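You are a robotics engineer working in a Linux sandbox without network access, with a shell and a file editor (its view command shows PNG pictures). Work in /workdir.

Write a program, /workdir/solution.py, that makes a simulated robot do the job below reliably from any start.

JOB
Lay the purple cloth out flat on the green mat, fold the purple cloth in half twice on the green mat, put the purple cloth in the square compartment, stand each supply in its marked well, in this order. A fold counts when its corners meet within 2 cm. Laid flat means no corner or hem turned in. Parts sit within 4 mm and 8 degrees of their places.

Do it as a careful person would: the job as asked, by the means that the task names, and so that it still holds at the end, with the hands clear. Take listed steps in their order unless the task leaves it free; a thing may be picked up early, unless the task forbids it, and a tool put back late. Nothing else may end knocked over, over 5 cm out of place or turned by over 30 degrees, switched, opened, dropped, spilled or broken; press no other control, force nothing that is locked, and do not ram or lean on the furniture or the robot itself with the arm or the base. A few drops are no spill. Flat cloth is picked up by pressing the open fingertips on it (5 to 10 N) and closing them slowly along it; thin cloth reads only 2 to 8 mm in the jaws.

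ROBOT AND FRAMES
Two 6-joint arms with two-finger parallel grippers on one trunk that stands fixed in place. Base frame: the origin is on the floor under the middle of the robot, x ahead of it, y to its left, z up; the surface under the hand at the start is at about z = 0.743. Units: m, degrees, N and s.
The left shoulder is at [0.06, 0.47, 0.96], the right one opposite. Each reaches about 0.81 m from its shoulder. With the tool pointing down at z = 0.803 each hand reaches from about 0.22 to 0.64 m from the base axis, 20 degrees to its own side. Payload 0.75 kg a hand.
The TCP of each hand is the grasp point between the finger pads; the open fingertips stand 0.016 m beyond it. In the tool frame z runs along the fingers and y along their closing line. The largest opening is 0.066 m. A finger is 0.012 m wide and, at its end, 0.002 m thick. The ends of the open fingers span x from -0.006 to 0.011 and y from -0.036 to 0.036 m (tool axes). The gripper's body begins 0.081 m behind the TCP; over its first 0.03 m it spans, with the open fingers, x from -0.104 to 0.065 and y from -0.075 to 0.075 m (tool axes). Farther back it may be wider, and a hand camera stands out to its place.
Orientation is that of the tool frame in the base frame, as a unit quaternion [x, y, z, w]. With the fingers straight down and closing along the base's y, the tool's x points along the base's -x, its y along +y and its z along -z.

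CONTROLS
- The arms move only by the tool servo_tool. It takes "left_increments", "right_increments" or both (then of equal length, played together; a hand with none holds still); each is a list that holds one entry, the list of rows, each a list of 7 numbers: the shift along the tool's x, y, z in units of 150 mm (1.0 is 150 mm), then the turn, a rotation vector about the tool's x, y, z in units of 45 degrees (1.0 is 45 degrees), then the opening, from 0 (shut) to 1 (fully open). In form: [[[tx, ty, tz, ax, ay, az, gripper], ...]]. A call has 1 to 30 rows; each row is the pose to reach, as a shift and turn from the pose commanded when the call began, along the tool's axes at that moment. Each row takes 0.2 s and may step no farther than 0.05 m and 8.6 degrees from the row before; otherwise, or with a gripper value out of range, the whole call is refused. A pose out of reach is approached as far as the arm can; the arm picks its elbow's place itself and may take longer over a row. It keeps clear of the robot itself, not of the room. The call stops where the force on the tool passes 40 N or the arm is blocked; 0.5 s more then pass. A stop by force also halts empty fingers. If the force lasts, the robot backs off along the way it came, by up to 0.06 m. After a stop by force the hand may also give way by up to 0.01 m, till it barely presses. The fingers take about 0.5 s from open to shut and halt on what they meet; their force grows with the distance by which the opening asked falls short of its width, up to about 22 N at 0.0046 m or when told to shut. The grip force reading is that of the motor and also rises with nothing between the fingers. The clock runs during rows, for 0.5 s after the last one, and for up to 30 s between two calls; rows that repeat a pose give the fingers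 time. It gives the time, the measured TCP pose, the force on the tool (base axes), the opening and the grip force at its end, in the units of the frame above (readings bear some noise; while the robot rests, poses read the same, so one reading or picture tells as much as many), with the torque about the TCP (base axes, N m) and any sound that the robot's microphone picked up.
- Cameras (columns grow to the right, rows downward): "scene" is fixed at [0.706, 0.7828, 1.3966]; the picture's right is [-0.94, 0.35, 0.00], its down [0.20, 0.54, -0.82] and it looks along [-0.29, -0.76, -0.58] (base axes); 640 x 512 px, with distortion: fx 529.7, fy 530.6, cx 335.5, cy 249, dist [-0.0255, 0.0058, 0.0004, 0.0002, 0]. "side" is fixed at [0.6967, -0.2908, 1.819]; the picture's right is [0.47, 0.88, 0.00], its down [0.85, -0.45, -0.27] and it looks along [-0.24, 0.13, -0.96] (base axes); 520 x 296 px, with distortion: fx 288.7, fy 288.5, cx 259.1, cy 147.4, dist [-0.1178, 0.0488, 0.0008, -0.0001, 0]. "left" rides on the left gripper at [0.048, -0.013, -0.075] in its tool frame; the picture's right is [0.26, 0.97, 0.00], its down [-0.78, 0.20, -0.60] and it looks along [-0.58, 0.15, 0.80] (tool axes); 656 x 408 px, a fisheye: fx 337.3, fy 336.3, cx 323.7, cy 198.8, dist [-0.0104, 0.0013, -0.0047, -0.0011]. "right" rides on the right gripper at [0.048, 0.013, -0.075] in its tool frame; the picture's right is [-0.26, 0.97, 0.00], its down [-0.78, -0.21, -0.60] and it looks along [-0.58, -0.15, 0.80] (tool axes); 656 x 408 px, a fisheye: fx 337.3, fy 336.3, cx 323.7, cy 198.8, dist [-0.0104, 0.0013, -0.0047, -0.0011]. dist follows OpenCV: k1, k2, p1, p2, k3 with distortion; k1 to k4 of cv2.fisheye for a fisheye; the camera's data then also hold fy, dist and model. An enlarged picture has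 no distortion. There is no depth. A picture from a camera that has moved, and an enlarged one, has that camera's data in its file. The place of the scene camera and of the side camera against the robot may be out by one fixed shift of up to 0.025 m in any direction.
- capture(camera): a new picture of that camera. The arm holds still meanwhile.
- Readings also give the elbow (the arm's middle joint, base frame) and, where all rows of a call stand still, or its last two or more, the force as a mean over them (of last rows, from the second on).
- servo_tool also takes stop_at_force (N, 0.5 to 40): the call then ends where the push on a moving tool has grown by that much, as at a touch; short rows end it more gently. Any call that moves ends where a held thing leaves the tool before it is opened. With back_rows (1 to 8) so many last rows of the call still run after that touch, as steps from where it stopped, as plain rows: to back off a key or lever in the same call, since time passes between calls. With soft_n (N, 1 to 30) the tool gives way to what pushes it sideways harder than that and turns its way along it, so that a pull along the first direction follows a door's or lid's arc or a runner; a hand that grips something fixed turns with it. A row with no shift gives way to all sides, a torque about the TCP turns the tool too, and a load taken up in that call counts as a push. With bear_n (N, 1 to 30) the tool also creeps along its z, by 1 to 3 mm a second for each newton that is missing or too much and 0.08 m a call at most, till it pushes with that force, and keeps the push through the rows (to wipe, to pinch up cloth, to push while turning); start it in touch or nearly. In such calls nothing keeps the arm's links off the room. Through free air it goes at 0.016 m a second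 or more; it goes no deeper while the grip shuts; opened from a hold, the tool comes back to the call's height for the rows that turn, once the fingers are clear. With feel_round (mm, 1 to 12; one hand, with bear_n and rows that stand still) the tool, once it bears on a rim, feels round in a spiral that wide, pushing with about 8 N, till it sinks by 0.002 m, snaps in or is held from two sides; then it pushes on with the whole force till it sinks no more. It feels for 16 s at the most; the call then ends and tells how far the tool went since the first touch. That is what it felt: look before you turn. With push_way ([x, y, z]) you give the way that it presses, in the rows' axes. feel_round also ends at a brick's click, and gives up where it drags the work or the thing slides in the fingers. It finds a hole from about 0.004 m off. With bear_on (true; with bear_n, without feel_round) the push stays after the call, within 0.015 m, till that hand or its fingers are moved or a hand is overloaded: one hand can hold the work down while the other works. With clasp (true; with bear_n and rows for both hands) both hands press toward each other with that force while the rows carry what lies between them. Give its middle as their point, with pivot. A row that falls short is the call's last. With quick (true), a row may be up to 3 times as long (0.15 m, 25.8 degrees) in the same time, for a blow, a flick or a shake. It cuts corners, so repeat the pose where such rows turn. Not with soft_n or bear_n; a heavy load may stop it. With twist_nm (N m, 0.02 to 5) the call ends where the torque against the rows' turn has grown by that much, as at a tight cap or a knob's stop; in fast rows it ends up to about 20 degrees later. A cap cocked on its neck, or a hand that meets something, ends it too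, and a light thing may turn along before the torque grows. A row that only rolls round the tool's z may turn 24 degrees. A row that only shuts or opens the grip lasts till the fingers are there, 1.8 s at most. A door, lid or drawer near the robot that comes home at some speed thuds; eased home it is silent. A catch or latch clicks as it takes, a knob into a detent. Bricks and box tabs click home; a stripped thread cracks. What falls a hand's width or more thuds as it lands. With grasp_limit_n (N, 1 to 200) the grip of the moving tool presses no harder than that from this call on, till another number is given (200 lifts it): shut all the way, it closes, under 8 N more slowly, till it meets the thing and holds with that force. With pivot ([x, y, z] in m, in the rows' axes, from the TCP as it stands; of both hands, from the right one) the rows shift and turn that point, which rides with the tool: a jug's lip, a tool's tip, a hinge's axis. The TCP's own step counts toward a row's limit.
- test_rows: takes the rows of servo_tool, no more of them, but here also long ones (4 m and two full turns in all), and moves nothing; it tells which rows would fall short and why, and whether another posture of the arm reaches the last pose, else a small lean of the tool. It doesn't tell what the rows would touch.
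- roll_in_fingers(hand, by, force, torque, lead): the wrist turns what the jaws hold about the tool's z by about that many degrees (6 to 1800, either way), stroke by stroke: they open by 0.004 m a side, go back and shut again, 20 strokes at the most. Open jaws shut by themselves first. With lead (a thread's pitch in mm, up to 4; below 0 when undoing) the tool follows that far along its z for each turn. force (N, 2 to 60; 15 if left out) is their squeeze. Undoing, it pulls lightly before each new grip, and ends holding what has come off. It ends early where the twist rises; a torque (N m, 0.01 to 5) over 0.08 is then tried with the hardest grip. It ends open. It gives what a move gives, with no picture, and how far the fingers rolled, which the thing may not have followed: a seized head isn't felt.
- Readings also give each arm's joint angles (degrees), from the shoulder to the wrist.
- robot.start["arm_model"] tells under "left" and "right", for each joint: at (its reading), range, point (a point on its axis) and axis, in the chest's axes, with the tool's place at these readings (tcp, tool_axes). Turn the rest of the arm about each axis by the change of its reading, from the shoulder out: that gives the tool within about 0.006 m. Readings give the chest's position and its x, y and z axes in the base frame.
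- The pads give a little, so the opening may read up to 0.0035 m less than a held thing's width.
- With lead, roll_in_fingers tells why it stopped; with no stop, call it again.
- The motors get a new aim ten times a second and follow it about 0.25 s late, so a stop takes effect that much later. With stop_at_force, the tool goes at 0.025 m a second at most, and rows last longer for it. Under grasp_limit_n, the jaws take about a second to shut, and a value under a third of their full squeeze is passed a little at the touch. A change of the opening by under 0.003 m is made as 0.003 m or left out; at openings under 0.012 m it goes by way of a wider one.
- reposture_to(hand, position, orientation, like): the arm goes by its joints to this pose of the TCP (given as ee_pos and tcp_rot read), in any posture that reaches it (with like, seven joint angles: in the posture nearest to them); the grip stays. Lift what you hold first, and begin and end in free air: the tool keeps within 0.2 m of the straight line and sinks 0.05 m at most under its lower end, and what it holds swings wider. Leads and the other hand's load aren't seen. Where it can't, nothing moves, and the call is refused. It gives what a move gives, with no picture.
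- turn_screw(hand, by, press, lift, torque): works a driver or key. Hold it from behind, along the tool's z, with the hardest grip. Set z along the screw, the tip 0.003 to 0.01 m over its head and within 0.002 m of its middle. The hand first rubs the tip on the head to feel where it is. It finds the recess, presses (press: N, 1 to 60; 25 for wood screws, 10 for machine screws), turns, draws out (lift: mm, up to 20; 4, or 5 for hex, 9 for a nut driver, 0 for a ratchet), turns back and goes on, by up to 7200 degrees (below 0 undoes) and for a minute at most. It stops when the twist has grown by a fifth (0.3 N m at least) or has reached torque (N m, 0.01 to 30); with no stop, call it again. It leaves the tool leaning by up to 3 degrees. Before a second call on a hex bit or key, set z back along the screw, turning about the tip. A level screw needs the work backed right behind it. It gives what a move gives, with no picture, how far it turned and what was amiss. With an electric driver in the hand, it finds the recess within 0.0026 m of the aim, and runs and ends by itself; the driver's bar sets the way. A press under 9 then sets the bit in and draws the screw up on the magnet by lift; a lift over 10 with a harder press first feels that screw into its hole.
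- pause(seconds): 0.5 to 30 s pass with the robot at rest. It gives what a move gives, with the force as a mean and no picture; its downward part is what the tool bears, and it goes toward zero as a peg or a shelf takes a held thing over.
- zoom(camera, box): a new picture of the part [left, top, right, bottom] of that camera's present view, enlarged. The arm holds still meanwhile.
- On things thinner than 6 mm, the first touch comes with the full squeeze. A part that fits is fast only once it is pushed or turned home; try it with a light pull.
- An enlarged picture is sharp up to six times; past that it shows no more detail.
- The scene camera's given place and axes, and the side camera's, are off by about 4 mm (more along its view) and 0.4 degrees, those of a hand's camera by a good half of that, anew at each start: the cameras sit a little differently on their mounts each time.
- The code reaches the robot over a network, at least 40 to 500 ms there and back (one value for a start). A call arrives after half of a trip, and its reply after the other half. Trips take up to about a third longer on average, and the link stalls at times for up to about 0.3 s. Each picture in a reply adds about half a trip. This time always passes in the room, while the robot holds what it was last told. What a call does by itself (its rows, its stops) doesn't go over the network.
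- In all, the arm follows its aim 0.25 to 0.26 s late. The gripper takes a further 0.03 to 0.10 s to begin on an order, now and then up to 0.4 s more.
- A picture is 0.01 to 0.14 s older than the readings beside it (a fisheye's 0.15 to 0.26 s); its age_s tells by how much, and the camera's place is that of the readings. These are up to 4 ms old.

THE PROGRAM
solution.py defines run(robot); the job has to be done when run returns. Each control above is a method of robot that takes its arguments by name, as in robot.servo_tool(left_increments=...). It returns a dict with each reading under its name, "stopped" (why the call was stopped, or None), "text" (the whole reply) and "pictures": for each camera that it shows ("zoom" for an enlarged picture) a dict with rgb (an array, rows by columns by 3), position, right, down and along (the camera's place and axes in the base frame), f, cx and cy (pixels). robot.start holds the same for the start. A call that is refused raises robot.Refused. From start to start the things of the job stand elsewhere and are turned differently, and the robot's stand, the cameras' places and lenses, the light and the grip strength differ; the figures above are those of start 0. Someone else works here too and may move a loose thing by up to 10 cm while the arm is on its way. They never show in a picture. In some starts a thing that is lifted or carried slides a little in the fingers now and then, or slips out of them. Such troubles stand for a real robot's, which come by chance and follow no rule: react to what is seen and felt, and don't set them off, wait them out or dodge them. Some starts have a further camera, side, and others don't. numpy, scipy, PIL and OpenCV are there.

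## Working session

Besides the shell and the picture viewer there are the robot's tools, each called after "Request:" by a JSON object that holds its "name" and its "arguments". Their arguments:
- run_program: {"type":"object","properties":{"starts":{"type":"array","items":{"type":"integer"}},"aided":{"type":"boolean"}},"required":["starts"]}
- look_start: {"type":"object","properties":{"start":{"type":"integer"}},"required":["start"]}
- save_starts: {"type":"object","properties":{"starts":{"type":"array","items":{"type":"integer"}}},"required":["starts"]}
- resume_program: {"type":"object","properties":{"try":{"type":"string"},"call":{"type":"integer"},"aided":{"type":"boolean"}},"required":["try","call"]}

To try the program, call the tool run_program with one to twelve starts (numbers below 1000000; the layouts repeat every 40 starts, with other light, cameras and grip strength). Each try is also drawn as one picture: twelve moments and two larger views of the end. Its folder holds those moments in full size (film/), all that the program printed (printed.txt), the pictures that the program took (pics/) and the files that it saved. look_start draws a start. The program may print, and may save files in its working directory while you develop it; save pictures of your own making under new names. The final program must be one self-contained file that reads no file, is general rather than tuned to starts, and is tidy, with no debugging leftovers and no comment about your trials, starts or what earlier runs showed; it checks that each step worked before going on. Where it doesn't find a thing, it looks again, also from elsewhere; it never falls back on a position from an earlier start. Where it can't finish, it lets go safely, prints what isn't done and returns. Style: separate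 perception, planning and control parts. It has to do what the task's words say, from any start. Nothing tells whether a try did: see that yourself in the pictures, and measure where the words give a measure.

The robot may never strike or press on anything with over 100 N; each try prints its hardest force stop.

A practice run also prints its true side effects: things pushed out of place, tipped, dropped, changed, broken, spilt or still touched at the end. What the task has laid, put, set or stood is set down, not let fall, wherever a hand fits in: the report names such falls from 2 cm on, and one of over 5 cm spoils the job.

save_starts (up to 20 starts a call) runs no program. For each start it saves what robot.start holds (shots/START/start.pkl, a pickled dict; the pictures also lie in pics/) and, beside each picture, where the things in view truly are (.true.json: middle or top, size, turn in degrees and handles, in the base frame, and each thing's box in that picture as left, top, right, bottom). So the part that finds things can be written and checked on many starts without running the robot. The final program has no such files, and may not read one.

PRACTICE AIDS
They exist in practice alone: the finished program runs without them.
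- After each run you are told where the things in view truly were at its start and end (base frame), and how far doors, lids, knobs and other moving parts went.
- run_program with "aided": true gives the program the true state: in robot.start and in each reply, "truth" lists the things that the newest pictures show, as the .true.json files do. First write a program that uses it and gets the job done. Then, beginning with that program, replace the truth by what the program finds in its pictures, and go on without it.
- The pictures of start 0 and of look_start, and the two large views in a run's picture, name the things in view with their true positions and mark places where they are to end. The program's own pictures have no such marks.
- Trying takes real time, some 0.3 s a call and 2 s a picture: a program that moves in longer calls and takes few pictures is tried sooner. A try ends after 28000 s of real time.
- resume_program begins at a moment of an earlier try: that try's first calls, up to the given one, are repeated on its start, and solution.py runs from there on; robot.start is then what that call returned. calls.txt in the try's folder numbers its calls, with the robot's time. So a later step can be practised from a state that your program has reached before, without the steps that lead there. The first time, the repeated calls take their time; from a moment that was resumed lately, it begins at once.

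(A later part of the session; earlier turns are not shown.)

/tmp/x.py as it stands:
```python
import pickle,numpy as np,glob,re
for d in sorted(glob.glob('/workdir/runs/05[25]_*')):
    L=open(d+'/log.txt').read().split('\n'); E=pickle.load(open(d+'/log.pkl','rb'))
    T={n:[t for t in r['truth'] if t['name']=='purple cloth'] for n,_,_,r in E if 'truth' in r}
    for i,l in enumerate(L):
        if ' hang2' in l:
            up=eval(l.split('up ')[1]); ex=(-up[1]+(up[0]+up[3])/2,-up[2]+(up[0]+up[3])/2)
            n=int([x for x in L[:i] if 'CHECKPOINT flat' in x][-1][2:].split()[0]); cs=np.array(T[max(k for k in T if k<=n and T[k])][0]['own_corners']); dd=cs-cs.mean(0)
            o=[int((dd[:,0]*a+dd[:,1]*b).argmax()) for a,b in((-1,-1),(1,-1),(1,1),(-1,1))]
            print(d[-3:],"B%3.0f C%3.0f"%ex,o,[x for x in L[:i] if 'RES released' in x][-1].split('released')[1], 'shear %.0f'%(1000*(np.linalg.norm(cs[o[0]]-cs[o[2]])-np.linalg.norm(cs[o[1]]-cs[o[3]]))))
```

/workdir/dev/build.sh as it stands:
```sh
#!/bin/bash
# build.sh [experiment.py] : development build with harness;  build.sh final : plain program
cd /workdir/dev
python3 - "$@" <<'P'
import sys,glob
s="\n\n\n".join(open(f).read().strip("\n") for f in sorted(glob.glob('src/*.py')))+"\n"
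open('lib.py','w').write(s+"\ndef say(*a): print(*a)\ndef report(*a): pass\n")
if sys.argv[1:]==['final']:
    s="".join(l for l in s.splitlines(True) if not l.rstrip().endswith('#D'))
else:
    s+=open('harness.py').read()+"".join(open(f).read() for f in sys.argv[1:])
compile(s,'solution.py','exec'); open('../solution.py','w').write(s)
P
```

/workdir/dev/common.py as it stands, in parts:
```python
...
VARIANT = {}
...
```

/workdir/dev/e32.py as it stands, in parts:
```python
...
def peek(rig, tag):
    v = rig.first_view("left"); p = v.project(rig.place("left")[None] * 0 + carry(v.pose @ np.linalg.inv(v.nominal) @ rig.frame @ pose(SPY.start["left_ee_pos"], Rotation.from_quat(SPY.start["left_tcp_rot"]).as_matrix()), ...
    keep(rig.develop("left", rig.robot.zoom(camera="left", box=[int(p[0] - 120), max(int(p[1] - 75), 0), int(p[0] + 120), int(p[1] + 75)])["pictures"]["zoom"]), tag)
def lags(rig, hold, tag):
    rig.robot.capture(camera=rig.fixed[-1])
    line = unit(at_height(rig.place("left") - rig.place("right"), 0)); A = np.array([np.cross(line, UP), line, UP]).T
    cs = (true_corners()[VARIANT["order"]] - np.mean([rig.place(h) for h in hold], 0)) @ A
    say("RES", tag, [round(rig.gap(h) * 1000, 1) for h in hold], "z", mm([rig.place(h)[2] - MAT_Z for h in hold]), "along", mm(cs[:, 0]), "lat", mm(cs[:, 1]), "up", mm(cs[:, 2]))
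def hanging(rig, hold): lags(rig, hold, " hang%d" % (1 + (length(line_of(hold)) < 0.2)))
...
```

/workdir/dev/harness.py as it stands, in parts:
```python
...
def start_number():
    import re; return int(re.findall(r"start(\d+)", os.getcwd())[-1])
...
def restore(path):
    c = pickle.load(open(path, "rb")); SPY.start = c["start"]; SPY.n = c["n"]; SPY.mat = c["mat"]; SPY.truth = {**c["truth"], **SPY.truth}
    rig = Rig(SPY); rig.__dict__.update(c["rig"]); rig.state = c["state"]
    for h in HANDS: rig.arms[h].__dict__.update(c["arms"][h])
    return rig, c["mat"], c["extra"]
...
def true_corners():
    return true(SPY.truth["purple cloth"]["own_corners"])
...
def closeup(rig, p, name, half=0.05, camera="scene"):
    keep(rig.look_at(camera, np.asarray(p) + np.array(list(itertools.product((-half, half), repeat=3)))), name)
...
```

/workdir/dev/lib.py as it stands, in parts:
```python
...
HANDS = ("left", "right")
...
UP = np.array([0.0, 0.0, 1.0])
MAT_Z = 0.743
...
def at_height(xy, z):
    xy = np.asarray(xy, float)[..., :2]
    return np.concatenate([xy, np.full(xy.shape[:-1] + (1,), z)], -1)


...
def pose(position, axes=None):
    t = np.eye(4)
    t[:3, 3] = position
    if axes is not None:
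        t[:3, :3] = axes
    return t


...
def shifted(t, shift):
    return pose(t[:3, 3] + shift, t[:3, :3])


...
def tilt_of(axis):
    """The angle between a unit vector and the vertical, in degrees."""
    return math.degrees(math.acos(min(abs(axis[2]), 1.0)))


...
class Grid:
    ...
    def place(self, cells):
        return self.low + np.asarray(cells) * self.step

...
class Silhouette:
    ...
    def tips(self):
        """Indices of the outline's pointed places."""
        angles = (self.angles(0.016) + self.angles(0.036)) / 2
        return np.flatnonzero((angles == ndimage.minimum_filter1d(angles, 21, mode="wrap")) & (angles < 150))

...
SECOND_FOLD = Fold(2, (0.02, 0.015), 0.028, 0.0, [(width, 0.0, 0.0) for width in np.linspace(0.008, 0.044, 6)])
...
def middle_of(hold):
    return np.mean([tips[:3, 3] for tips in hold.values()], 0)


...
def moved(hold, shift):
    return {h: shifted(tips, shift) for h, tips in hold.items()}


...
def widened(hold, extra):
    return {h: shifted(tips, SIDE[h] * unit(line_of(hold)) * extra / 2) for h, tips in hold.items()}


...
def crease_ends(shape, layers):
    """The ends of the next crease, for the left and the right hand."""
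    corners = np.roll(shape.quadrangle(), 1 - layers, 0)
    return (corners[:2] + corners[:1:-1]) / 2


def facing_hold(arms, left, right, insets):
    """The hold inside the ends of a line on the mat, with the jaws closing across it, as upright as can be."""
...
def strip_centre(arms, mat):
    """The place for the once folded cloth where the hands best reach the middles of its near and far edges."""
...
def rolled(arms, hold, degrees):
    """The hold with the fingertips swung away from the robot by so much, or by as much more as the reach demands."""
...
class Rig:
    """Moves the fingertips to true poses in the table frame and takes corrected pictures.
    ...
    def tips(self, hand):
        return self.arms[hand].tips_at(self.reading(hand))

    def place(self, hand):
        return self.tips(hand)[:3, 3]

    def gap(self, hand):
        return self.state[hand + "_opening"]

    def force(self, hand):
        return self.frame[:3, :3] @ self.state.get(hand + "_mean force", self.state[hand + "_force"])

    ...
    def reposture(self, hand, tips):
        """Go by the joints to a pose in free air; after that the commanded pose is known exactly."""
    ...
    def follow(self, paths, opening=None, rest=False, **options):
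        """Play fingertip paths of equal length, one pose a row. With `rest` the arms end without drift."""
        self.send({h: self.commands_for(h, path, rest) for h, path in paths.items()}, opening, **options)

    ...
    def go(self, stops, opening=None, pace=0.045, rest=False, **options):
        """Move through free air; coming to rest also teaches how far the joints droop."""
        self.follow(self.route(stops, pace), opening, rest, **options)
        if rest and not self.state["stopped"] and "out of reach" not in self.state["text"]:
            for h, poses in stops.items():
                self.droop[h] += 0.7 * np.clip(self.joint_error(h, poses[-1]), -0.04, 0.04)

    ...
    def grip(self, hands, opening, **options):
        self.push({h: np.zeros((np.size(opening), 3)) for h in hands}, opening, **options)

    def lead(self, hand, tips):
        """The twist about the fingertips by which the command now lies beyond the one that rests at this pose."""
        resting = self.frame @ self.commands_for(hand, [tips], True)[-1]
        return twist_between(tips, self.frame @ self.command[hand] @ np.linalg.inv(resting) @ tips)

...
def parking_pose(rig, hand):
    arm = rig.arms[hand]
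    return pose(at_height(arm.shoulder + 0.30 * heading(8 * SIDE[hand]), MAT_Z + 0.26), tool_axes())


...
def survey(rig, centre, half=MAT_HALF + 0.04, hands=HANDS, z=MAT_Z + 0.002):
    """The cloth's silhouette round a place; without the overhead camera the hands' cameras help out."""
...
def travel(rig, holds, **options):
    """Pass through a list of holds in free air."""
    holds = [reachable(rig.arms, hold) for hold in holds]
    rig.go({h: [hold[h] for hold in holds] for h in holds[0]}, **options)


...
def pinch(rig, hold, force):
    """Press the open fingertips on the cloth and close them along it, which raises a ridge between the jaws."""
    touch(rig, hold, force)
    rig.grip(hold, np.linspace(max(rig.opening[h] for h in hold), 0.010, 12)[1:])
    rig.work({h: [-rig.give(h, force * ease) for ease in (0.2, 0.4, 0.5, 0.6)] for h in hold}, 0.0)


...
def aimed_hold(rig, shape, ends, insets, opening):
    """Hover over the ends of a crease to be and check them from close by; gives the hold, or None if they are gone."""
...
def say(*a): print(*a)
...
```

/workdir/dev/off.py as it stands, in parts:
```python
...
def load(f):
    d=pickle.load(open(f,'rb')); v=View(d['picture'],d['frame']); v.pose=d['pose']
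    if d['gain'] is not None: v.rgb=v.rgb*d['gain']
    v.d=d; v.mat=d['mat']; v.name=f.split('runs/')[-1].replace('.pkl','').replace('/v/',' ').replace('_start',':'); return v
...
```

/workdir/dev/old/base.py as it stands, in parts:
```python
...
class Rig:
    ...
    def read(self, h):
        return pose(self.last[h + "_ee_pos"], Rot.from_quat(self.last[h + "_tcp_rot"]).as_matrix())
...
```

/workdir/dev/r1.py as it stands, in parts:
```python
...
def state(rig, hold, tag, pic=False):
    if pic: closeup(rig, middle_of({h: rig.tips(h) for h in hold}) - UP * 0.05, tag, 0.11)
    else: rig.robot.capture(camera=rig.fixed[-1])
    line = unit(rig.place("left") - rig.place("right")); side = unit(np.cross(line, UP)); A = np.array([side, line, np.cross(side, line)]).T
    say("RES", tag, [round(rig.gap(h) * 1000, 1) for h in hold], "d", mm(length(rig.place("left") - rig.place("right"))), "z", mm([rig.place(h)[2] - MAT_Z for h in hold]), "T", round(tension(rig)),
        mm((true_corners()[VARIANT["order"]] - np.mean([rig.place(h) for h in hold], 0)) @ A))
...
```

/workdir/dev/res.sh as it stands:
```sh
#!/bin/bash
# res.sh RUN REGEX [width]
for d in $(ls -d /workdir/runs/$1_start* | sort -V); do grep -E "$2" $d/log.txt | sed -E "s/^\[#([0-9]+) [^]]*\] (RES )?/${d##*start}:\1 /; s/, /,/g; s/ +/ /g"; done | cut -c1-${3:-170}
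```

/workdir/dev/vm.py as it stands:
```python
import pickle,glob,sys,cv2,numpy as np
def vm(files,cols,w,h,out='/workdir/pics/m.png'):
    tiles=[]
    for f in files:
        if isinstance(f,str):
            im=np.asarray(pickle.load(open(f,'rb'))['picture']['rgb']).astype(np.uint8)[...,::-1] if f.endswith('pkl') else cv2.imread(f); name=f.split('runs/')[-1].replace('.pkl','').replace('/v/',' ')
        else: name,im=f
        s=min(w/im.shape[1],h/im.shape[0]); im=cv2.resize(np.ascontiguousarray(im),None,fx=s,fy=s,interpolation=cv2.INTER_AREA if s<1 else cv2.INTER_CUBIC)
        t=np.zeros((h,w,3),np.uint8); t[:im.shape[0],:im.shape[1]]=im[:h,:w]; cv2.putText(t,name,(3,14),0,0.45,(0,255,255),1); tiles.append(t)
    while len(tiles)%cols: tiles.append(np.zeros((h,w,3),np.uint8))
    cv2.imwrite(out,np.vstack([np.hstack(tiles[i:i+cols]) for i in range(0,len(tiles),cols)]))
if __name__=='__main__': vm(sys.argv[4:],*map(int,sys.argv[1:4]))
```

```bash
cd /workdir/dev; cat r5.py x.py; for f in r1 r2 r3 r4; do echo "== $f"; head -c 1500 $f.py; done
```

```text
DEADLINE = 900
def forces(rig, hold, tag): say("RES F", tag, [(round(float(rig.force(h)[2]), 1), round(rig.gap(h) * 1000, 1), round(float(rig.tips(h)[2, 1]) * 57.3, 1), round((rig.place(h)[2] - MAT_Z) * 1000, 1)) for h in hold])
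def strip_order():
    cs = true_corners(); right = np.argsort(cs[:, 1])[:2]; left = np.argsort(cs[:, 1])[2:]
    a = right[cs[right, 2].argmax()]; b = right[right != a][0]
    d = [k for k in left if (k - a) % 2][0]; c = left[left != d][0]
    VARIANT["order"] = [a, b, c, d]
def hang_to(rig, hold, flap, centre, mat, roll):
    way, drop, swing = heading(0.0), CLOTH_SIDE / 2 - flap + 0.006, wrap(90 - bearing(line_of(hold)))
    crease = centre + way * (CLOTH_SIDE / 4 - flap)
    travel(rig, [rolled(rig.arms, moved(hold, UP * height), 0.0) for height in (0.015, 0.03, 0.05, 0.18)], pace=0.03)
    hanging(rig, hold)
    turning = [rolled(rig.arms, placed(hold, middle_of(hold) + UP * 0.18, part), 0.0) for part in np.linspace(0, swing, 2 + int(abs(swing) / 20))[1:]]
    course = [rolled(rig.arms, placed(hold, place, swing), roll) for place in way_over_edge(crease, drop, mat)]
    travel(rig, turning + course[:2], pace=0.03)
    travel(rig, course[2:], pace=0.02, rest=True)
    return course[-1]
def top(tag): say("RES top", tag, mm(SPY.truth["purple cloth"]["top_z"] - MAT_Z))
def firm_nip(rig, shape, force, bite, step):
    far, left = at_height(shape.quadrangle()[2:4], MAT_Z); way = np.cross(UP, unit(left - far))
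    nip = nip_options(rig.arms["right"], (far + left) / 2, way, bite, layers=4)[0][1]; say("RES nip", round(bearing(nip.way) - bearing(way)), round(tilt_of(nip.tips[:3, 2])))
    widths = np.linspace(bite + 0.008, 0.012, 8); course = [astride(nip, w, step * min(1, w / 0.02)) for w in widths]; hold = {"right": course[0]}
    travel(rig, [moved(hold, UP * 0.09), moved(hold, UP * 0.035)], opening=widths[0], rest=True)
    touch(rig, hold, force); forces(rig, hold, "touch")
    stroke(rig, {"right": course}, widths); forces(rig, hold, "stroke"); stacked(rig, "stroke", -way); top("")
    rig.work({"right": [rig.give("right", max(force - rig.force("right")[2], 0) * 0.6)] * 3}, [0.012, 0.0]); forces(rig, hold, "shut"); stacked(rig, "shut", -way); keep(rig.look("right"), "shut")
    hold = closed({"right": nip})
    travel(rig, [moved(hold, UP * 0.035 - way * 0.005), moved(hold, UP * 0.035 - way * 0.03)], pace=0.014); forces(rig, hold, "lift"); stacked(rig, "lift", -way); closeup(rig, middle_of(hold), "lift", 0.07)
    return moved(hold, -way * 0.035), way
def resume():
    now = SPY.start; rig, mat, _ = restore("/workdir/runs/052_start%d/ck_F1.pkl" % start_number()); SPY.n = 0
    rig.state = now if "left_ee_pos" in now else rig.state
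    for h in HANDS: rig.opening[h] = float(np.clip(rig.state[h + "_opening"], 0, 0.066)); rig.reposture(h, parking_pose(rig, h))
    return rig, mat
def experiment(robot):
    global RUCK_FORCE
    RUCK_FORCE = 13.0
    rig, mat = resume(); shape = survey(rig, mat); strip_order()
    hold = aimed_hold(rig, shape, crease_ends(shape, 2), PINCH_INSETS[2], 0.065)
    ruck_up(rig, hold)
    touch(rig, hold, 14.0); forces(rig, hold, "touch"); peek(rig, "a")
    rig.grip(hold, np.linspace(0.054, 0.03, 7)); forces(rig, hold, "30"); peek(rig, "b")
    rig.grip(hold, np.linspace(0.026, 0.01, 5)); forces(rig, hold, "10"); peek(rig, "c")
    rig.grip(hold, 0.0); forces(rig, hold, "0"); peek(rig, "d"); lags(rig, hold, " shut")
    hold = hang_to(rig, widened(hold, 0.002), 0.028, np.array([0.37, mat[1] - 0.09, MAT_Z + 0.006]), mat, 0.0)
    stacked(rig, "laid", heading(0.0)); top("laid"); closeup(rig, middle_of(hold), "laid", 0.08)
    rig.grip(hold, np.linspace(0.008, 0.05, 8)); closeup(rig, middle_of(hold), "open", 0.08); top("open"); peek(rig, "open")
    park(rig); shape = survey(rig, mat); stacked(rig, "folded", heading(0.0)); top("parked"); closeup(rig, middle_of(hold), "parked", 0.08); checkpoint(rig, "F2")
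    firm_nip(rig, shape, 18.0, 0.031, 0.003)
== r1
DEADLINE = 900
def state(rig, hold, tag, pic=False):
    if pic: closeup(rig, middle_of({h: rig.tips(h) for h in hold}) - UP * 0.05, tag, 0.11)
    else: rig.robot.capture(camera=rig.fixed[-1])
    line = unit(rig.place("left") - rig.place("right")); side = unit(np.cross(line, UP)); A = np.array([side, line, np.cross(side, line)]).T
    say("RES", tag, [round(rig.gap(h) * 1000, 1) for h in hold], "d", mm(length(rig.place("left") - rig.place("right"))), "z", mm([rig.place(h)[2] - MAT_Z for h in hold]), "T", round(tension(rig)),
        mm((true_corners()[VARIANT["order"]] - np.mean([rig.place(h) for h in hold], 0)) @ A))
def strip_order():
    cs = true_corners(); right = np.argsort(cs[:, 1])[:2]; left = np.argsort(cs[:, 1])[2:]
    a = right[cs[right, 2].argmax()]; b = right[right != a][0]
    d = [k for k in left if (k - a) % 2][0]; c = left[left != d][0]
    VARIANT["order"] = [a, b, c, d]
def finish_lay(rig, course, hold):
    way = heading(0.0)
    leaving = ((0.012, 0.002, 0.0), (0.02, 0.006, 0.002), (0.028, 0.012, 0.008), (0.034, 0.02, 0.02), (0.034, 0.03, 0.05))
    holds = [reachable(rig.arms, {h: shifted(t, UP * (up + width / 2 * abs(t[2, 1])) + way * out) for h, t in course[-1].items()})
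             for width, out, up in leaving]
    rig.follow({h: [step[h] for step in holds] for h in hold}, [width for width, _, _ in leaving])
    park(rig)
== r2
def peek(rig, tag):
    v = rig.first_view("left"); p = v.project(rig.place("left")[None] * 0 + carry(v.pose @ np.linalg.inv(v.nominal) @ rig.frame @ pose(SPY.start["left_ee_pos"], Rotation.from_quat(SPY.start["left_tcp_rot"]).as_matrix()), TIP + [0.008, 0, 0]))[0]
    keep(rig.develop("left", rig.robot.zoom(camera="left", box=[int(p[0] - 120), max(int(p[1] - 75), 0), int(p[0] + 120), int(p[1] + 75)])["pictures"]["zoom"]), tag)
def draw_out(rig, shape):
    q = at_height(shape.quadrangle(), MAT_Z); ends = (0.6 * q[0] + 0.4 * q[3], 0.6 * q[1] + 0.4 * q[2]); line = unit(ends[0] - ends[1])
    hold = facing_hold(rig.arms, *ends, (0.035, 0.035))
    travel(rig, [moved(hold, UP * 0.08), moved(hold, UP * 0.02)], opening=0.06, rest=True)
    touch(rig, hold, 5.0)
    shove(rig, {h: SIDE[h] * line for h in HANDS}, CLOTH_SIDE + 0.016 - length(ends[0] - ends[1]))
    say("RES drawn out T", round(tension(rig)))
    park(rig)
def run_number(): return int(re.findall(r"(\d+)_start", os.getcwd())[-1])
def hump(rig, shape, span, gather):
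    q = at_height(shape.quadrangle(), MAT_Z); ends = (0.55 * q[0] + 0.45 * q[3], 0.55 * q[1] + 0.45 * q[2]); line = unit(ends[0] - ends[1]); mid = (ends[0] + ends[1]) / 2
    last = facing_hold(rig.arms, mid + line * (span / 2 - gather), mid - line * (span / 2 - gather), (0, 0)); hold = widened(last, 2 * gather)
    say("RES hump tilts", [round(tilt_of(t[:3, 2])) for t in hold.values()])
    travel(rig, [moved(hold, UP * 0.08), moved(hold, UP * 0.02)], openi== r3
PEEK = False
def lags(rig, hold, tag):
    rig.robot.capture(camera=rig.fixed[-1])
    line = unit(at_height(rig.place("left") - rig.place("right"), 0)); A = np.array([np.cross(line, UP), line, UP]).T
    cs = (true_corners()[VARIANT["order"]] - np.mean([rig.place(h) for h in hold], 0)) @ A
    say("RES", tag, [round(rig.gap(h) * 1000, 1) for h in hold], "z", mm([rig.place(h)[2] - MAT_Z for h in hold]), "along", mm(cs[:, 0]), "lat", mm(cs[:, 1]), "up", mm(cs[:, 2]))
def rucked(rig, hold):
    lags(rig, hold, " pushed")
    if PEEK: peek(rig, "p"); closeup(rig, middle_of(hold), "p", 0.08)
def ruck_pinch(rig, shape, side, opening, force, grip):
    global PINCH_OPENING
    say("RES TRIAL", mm([side, opening]), force, grip)
    PINCH_OPENING = opening
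    try: hold = aimed_hold(rig, shape, crease_ends(shape, 2), PINCH_INSETS[2])
    finally: PINCH_OPENING = 0.046
    if not hold: park(rig); raise Setback("gone")
    lags(rig, hold, " before")
    if side: hold = ruck_up(rig, hold, side, opening, force)
    else: touch(rig, hold, force)
    if PEEK: peek(rig, "q")
    rig.grip(hold, np.linspace(opening - 0.004, 0.012 if side else 0.01, 8))
    if PEEK: peek(rig, "r")
    rig.work({h: [-rig.give(h, force * ease) for ease in (0.3, 0.6, 0.8, 1.0)] for h in hold}, 0.0, grasp_limit_n=grip)
    lags(rig, hold, " shut"); peek(rig, "s")
    return hold
def hanging(rig, hold):
    if length(line_of(hold)) < 0.2: lags(rig, hold, " hang")
== r4
def two_pinch(rig, shape, first, mid, second, f1, f2, grip):
    global PINCH_OPENING
    say("RES TRIAL", mm([first, mid, second]), f1, f2, grip)
    PINCH_OPENING = first
    try: hold = aimed_hold(rig, shape, crease_ends(shape, 2), PINCH_INSETS[2])
    finally: PINCH_OPENING = 0.046
    if not hold: park(rig); raise Setback("gone")
    lags(rig, hold, " before")
    touch(rig, hold, f1)
    if mid:
        rig.grip(hold, np.linspace(first - 0.004, mid, 5))
        ups = {h: np.pad(UP * 0.007, (0, 3)) - rig.give(h, f1) for h in hold}
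        rig.work({h: [up * 0.6] + [up] * 4 for h, up in ups.items()}, [mid] * 3 + [second])
        lags(rig, hold, " rucked")
        if PEEK: peek(rig, "p"); closeup(rig, middle_of(hold), "p", 0.08)
        touch(rig, hold, f2)
    if PEEK: peek(rig, "q")
    rig.grip(hold, np.linspace(second - 0.004, 0.01, 11))
    rig.work({h: [-rig.give(h, f2 * ease) for ease in (0.2, 0.4, 0.6, 0.8)] for h in hold}, 0.0, grasp_limit_n=grip)
    lags(rig, hold, " shut"); peek(rig, "s")
    return hold
```

```bash
cd /workdir/dev; cat > r6.py <<'E'
DEADLINE = 420
def forces(rig, hold, tag): say("RES F", tag, [(round(float(rig.force(h)[2]), 1), round(rig.gap(h) * 1000, 1), round(float(rig.place(h)[2] - MAT_Z) * 1000, 1)) for h in hold])
def strip_order():
    cs = true_corners(); right = np.argsort(cs[:, 1])[:2]; left = np.argsort(cs[:, 1])[2:]
    a = right[cs[right, 2].argmax()]; b = right[right != a][0]
    d = [k for k in left if (k - a) % 2][0]; c = left[left != d][0]
    VARIANT["order"] = [a, b, c, d]
def resume():
    now = SPY.start; rig, mat, _ = restore("/workdir/runs/052_start%d/ck_F1.pkl" % start_number()); SPY.n = 0
    rig.state = now if "left_ee_pos" in now else rig.state
    for h in HANDS: rig.opening[h] = float(np.clip(rig.state[h + "_opening"], 0, 0.066)); rig.reposture(h, parking_pose(rig, h))
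    return rig, mat
E
cat > x.py <<'E'
def experiment(robot):
    rig, mat = resume(); shape = survey(rig, mat); strip_order()
    hold = aimed_hold(rig, shape, crease_ends(shape, 2), SECOND_FOLD.insets, 0.065)
    pinch(rig, hold, 13.0); lags(rig, hold, " shut"); peek(rig, "a"); closeup(rig, hold["left"][:3, 3], "a", 0.05)
    z = rig.place("left")[2]; base = rig.lead("left", rig.tips("left"))
    low = pose(at_height(hold["left"][:3, 3], z + 0.004), hold["left"][:3, :3])
    rig.grip(["left"], [0.012, 0.012])
    rig.follow({"left": [shifted(low, UP * h) for h in (0.006, 0.014, 0.014, 0.014)]}, [0.012, 0.02, 0.04, 0.056], rest=True); forces(rig, hold, "up"); peek(rig, "b"); closeup(rig, hold["left"][:3, 3], "b", 0.05); lags(rig, hold, " open")
    rig.go({"left": [low]}, rest=True); forces(rig, hold, "low")
    rig.grip(["left"], np.linspace(0.056, 0.0, 9)[1:]); forces(rig, hold, "shut"); lags(rig, hold, " reshut"); peek(rig, "c")
    hold = widened(hold, 0.0025)
    travel(rig, [rolled(rig.arms, moved(hold, UP * height), 0.0) for height in (0.015, 0.03, 0.05, 0.18)], pace=0.03)
    hanging(rig, hold); closeup(rig, middle_of(hold) + UP * 0.11, "h", 0.1)
E
./build.sh common.py e32.py r6.py x.py
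```

```text
(no output)
```

Request:
{"name": "resume_program", "arguments": {"try": "052_start365", "call": 116, "aided": true}}

```text
start 365: the program ran to its end; ended at 260 s after 31 calls; force stops 0; side effects: kit crepe is still touched; picture: runs/056_start365/film.png
truly, at the start (base frame, m): purple cloth middle [0.469, 0.286, 0.763], its own corners [[0.389, 0.356, 0.741], [0.44, 0.255, 0.741], [0.431, 0.181, 0.741], [0.537, 0.352, 0.741]], 20% lying open; green mat top [0.375, -0.04, 0.743], turned -90.0 degrees; square compartment top [0.402, -0.395, 0.745], turned -90.0 degrees; small foam ball middle [0.405, 0.425, 0.762], turned 96.0 degrees; small glue pot middle [0.32, 0.236, 0.761], turned -145.0 degrees; blue pin tube middle [0.337, 0.332, 0.764], turned 37.0 degrees; red ribbon roll middle [0.239, 0.245, 0.755], turned -146.0 degrees; gold thread bobbin middle [0.234, 0.366, 0.76], turned 34.0 degrees
truly, at the end (base frame, m): purple cloth middle [0.376, -0.06, 0.859], its own corners [[0.3, -0.067, 0.772], [0.294, -0.081, 0.798], [0.299, -0.037, 0.78], [0.301, -0.054, 0.778]], 6% lying open; green mat top [0.375, -0.04, 0.743], turned -90.0 degrees; square compartment top [0.402, -0.395, 0.745], turned -90.0 degrees; small foam ball middle [0.405, 0.425, 0.762], turned 96.0 degrees; small glue pot middle [0.32, 0.236, 0.761], turned -145.0 degrees; blue pin tube middle [0.337, 0.332, 0.764], turned 37.0 degrees; red ribbon roll middle [0.239, 0.245, 0.755], turned -146.0 degrees; gold thread bobbin middle [0.234, 0.366, 0.76], turned 34.0 degrees; wooden kit case middle [0.36, -0.395, 0.752], turned -90.0 degrees
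```

```bash
cd /workdir/dev; ./res.sh 056 "RES|REPLY|Error" 170; python3 vm.py 3 560 380 ../runs/056*/d_*.png
```

```text
365:4 tilts [22,6] [391,-70,743]
365:6 edge left 2
365:7 edge right -1
365:17 shut [4.4,3.5] z [4,2] along [-129,-143,140,139] lat [84,85,82,86] up [2,-2,-2,3]
365:21 F up [(-1.5,55.4,19.7),(12.5,3.5,2.4)]
365:24 open [55.4,3.5] z [20,2] along [-131,-146,143,142] lat [81,81,79,82] up [-6,-10,-10,-5]
365:25 F low [(-2.0,55.4,9.3),(12.1,3.5,2.4)]
365:26 F shut [(-0.3,5.1,9.4),(11.2,3.5,2.5)]
365:27 reshut [5.1,3.5] z [9,3] along [-133,-147,141,141] lat [80,80,80,84] up [-1,-5,-5,0]
365:30 hang2 [5.1,3.3] z [180,176] along [-22,-8,-2,15] lat [85,80,79,83] up [-124,-150,-144,-142]
```

View /workdir/pics/m.png

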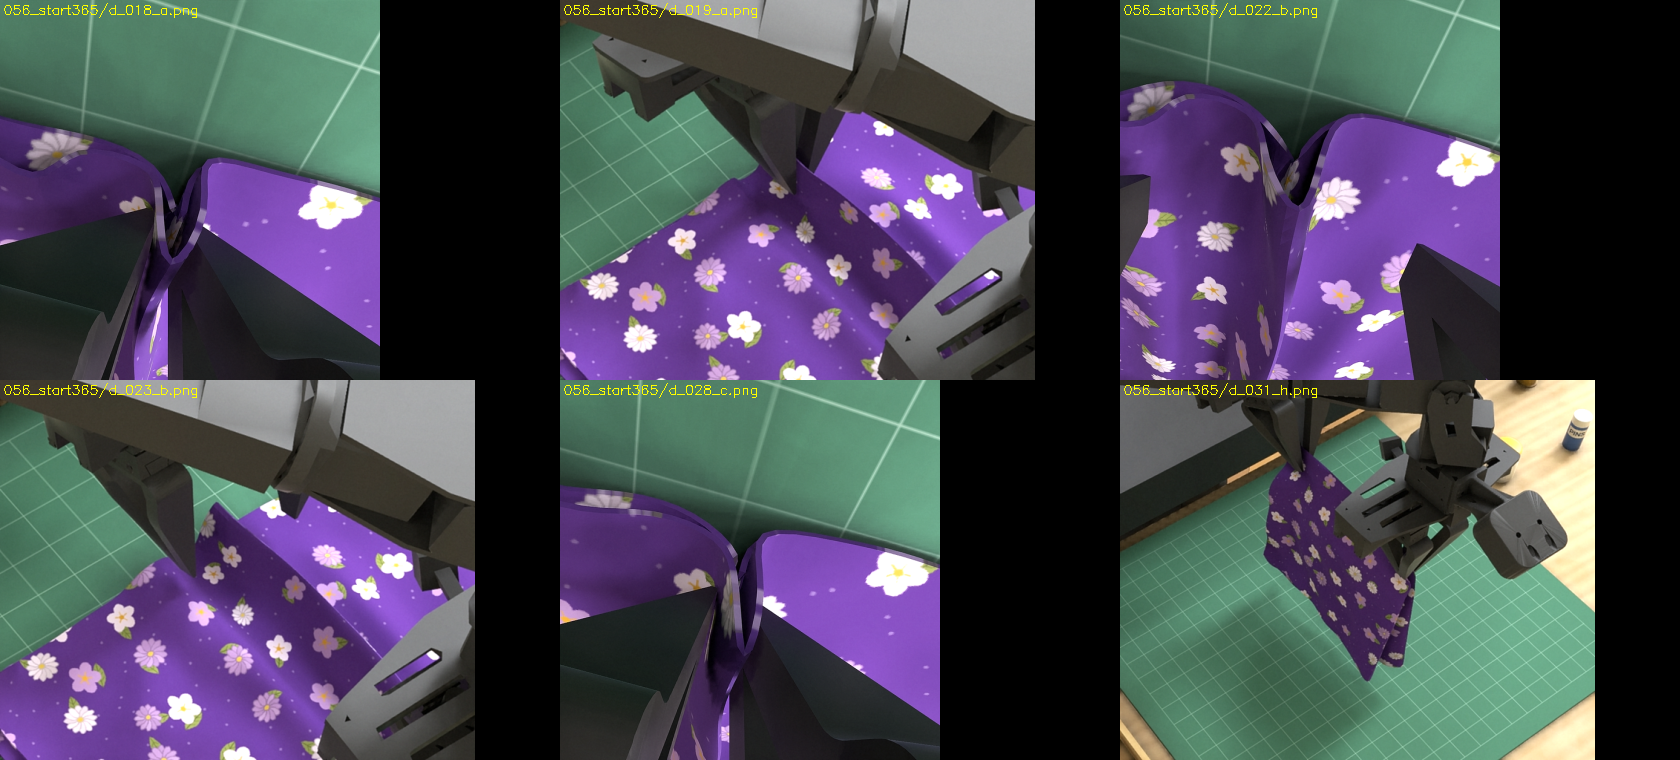

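```bash
cd /workdir/dev; python3 vm.py 4 470 400 $(for s in 361 364 365 370 374 366 373 360 367 379 369; do ls ../runs/052_start$s/d_*_s.png | head -1; done) ../runs/054*/d_*_d.png
```

```text
(no output)
```

View /workdir/pics/m.png

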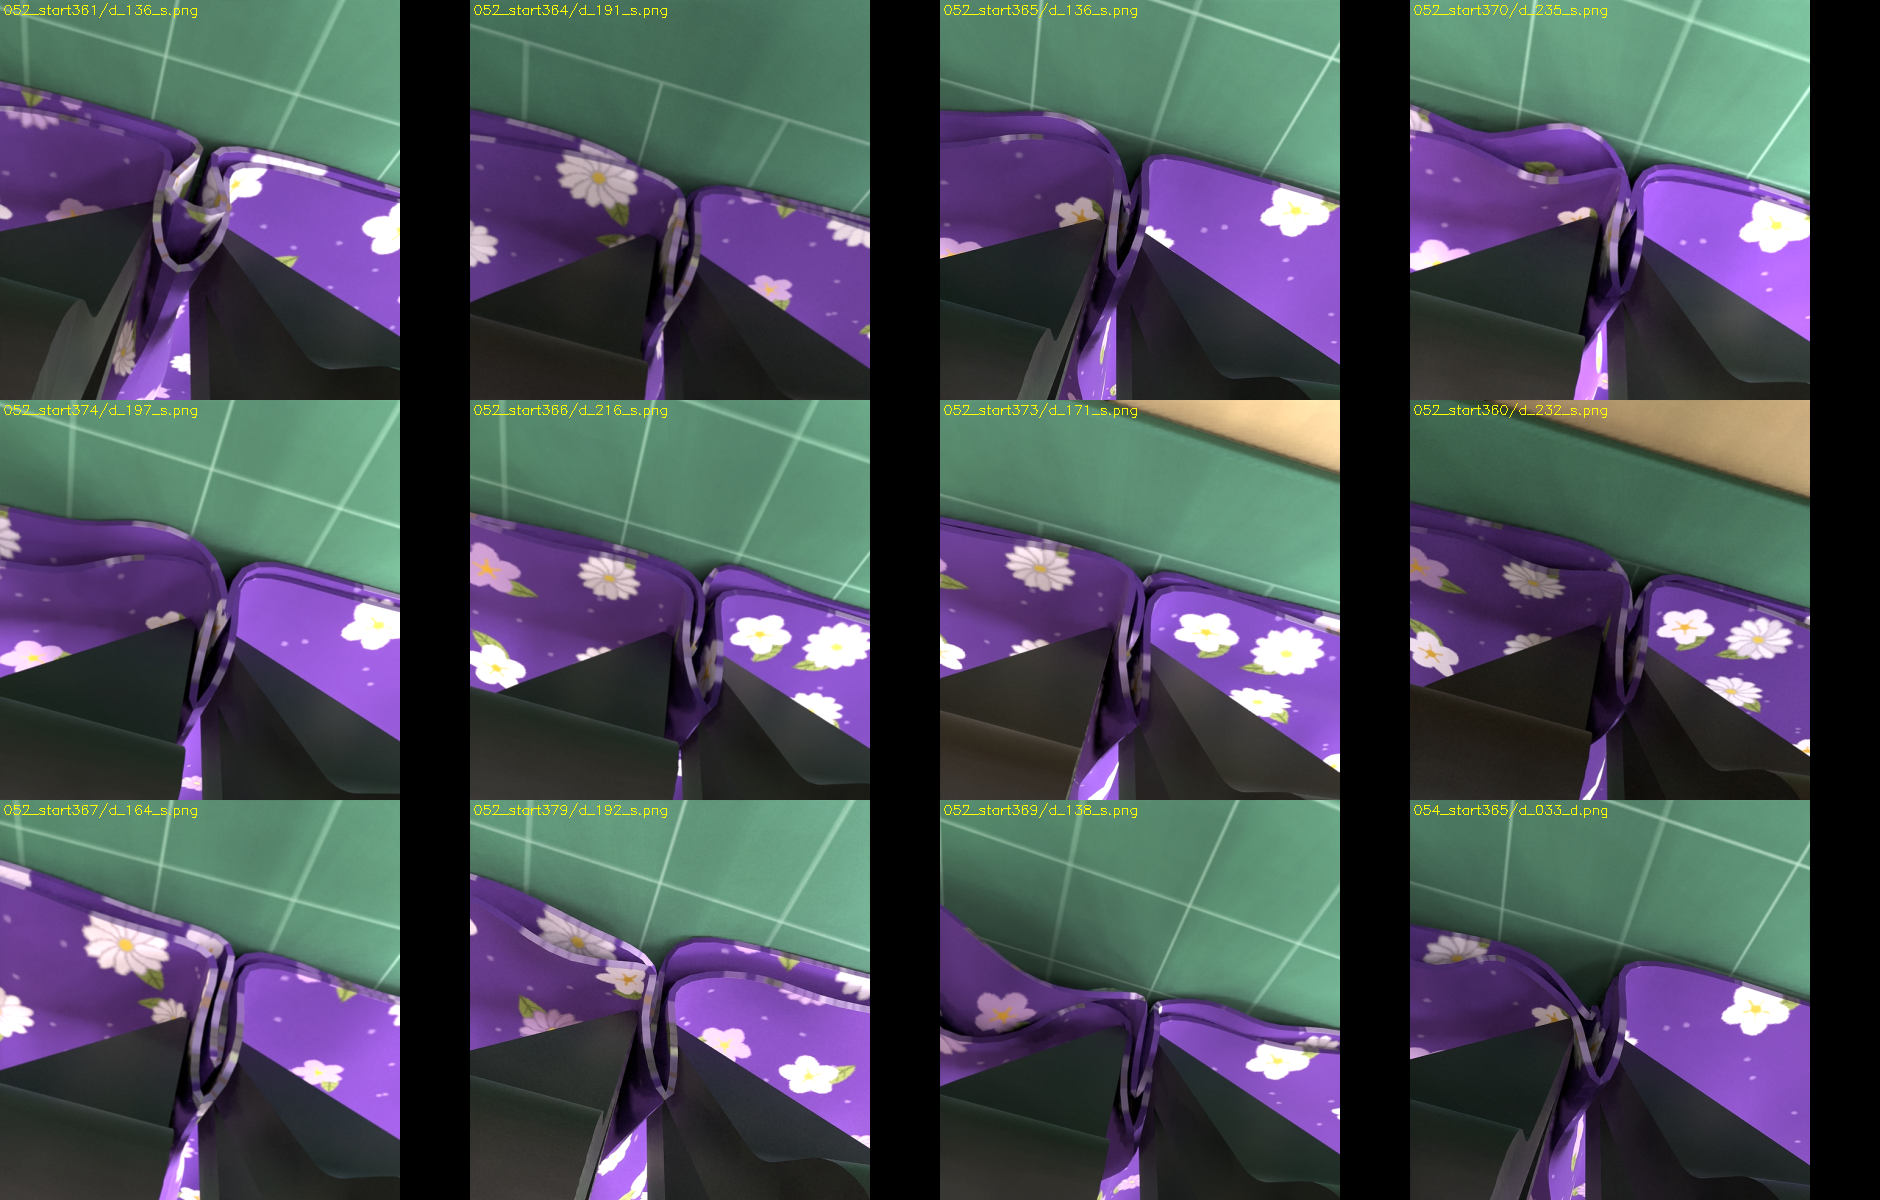

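```bash
cd /workdir/dev; cat > /tmp/x.py <<'E'
import pickle,numpy as np
exec(open('lib.py').read())
c=pickle.load(open('/workdir/runs/055_start400/ck_F1.pkl','rb'))
class R: start=c['start']
rig=Rig(R); rig.__dict__.update(c['rig'])
for h in HANDS: rig.arms[h].__dict__.update(c['arms'][h])
cs=np.array(c['truth']['purple cloth']['own_corners'])-c['truth']['green mat']['top']+c['mat']; print(cs, c['mat'], strip_centre(rig.arms,c['mat']))
for y in np.arange(-0.10,0.0,0.02):
    row=[]
    for x in np.arange(0.41,0.50,0.01):
        try: hold=facing_hold(rig.arms,np.array([x-0.083,y]),np.array([x+0.083,y]),(0.02,0.015)); row.append("%2d/%2d"%tuple(round(tilt_of(t[:3,2])) for t in hold.values()))
        except Setback: row.append("  -  ")
    print(round(y,2),*row)
E
python3 - < /tmp/x.py; sed -n '/^def way_over_edge/,/^def [a-z_]*(/p;/^def reachable/,/^def [a-z_]*(/p;/^def hauling_hold/,/^def [a-z_]*(/p' src/50* | grep -v '^$'; sed -n '/def manages/,/def straight_way/p' src/40*; ./res.sh 055 "RES tilts" 60 | grep -v "\[0,0\]" | tr '\n' ' '
```

```text
[[ 0.361 -0.247  0.749]
 [ 0.36  -0.243  0.744]
 [ 0.364  0.092  0.745]
 [ 0.365  0.082  0.769]] [ 0.538 -0.036  0.743] [ 0.438 -0.076  0.743]
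-0.1   -     -     -     -     -     -     -     -     -     -  
-0.08 22/ 8 24/ 6 30/ 0   -     -     -     -     -     -     -  
-0.06 26/ 2 28/ 0 30/ 2 30/ 4 32/ 8 32/10   -     -     -     -  
-0.04 30/ 2 30/ 4 32/ 8 32/10   -     -     -     -     -     -  
-0.02 32/ 8 32/10   -     -     -     -     -     -     -     -  
def reachable(arms, hold):
    """The poses in free air, leaning as the reach, the platform and the other hand demand."""
    poses = {}
    for h, tips in hold.items():
        found = arms[h].within_reach(tips, most=70.0)
        poses[h] = (arms[h].reaching(tips[:3, 3], yaw_and_lean(tips[:3, :3])[0]) if found is None
                    else arms[h].off_platform(found))
    if len(poses) == 2:
        near = min(poses, key=lambda h: poses[h][0, 3])
        for _ in range(12):
            if room_between(arms, poses) < HAND_ROOM:
                poses[near] = swung(poses[near], bearing(-SIDE[near] * line_of(poses)), 2.0)
    return poses
def nip_options(arm, point, inward, bite=NIP_BITE, layers=1, least_tilt=0.0):
def way_over_edge(last, drop, mat):
    """Places from which hanging cloth is drawn up over the table's near edge, which strokes its corners straight.
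    Where the robot's platform leaves no gap, the cloth is just drawn down on the table away from the robot.
    """
    edge = mat[0] - MAT_HALF[0] - MAT_MARGIN
    if edge < PLATFORM_FRONT + 0.03:
        return way_down(last, heading(0.0), drop, last[0] - PLATFORM_FRONT - 0.035)
    gap = max(edge - 0.05, PLATFORM_FRONT + 0.012)
    course = ((gap + 0.05, drop + 0.03), (gap, drop + 0.02), (gap, drop - 0.03), (edge + 0.1 * drop, drop - 0.05),
              (edge + 0.62 * drop, 0.52 * drop), (last[0] - 0.03, 0.038))
    return [np.array([x, last[1], MAT_Z + height]) for x, height in course] + [last]
def is_open(shape):
def hauling_hold(arms, shape, bench):
    """A hold for pinching the cloth wherever it lies: deep inside its outline and on even ground."""
    places = shape.grid.xy[::5, ::5].reshape(-1, 2)
    for place in places[np.argsort(-shape.depth(places))[:(shape.depth(places) > 0.02).sum()]]:
        hand, ground = HANDS[int(place[1] < bench.mat[1])], bench.ground(Grid(place, 0.045, 0.005).xy)
        tips = arms[hand].level_pose(at_height(place, ground.max()), arms[hand].azimuth(place)) if np.ptp(ground) < 0.004 else None
        if tips is not None:
            return {hand: tips}
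    raise Setback("the cloth is out of reach")
def shear_of(corners):
    def manages(self, tips):
        """Whether the arm can take this very pose."""
        outward, (yaw, lean) = self.azimuth(tips[:3, 3]), yaw_and_lean(tips[:3, :3])
        return (self.slack(self.wrist(tips)) >= -0.002 and abs(wrap(yaw - outward)) < MOST_ROLL and length(lean) < 50
                and lean @ heading(outward) > -25 and self.room_from_platform(tips) > PLATFORM_ROOM)

    def straight_way(self, start, end, count):
401:182 tilts [24,4] [416,-48,743] 403:151 tilts [24,4] [392,-83,743] 405:158 tilts [24,4] [376,-61,743] 408:101 tilts [26,0] [426,-76,743] 410:142 tilts [24,4] [391,-62,743] 410:373 tilts [24,4] [389,-62,743] 411:129 tilts [22,8] [404,-67,743] 411:278 tilts [22,8] [404,-66,743] 411:486 tilts [22,8] [406,-65,743] 413:102 tilts [28,0] [422,-92,743] 416:196 tilts [24,4] [400,-71,743] 417:128 tilts [24,4] [393,-37,743] 417:318 tilts [24,6] [391,-34,743] 419:136 tilts [24,4] [384,-38,743] 419:292 tilts [24,4] [382,-39,743] 
```

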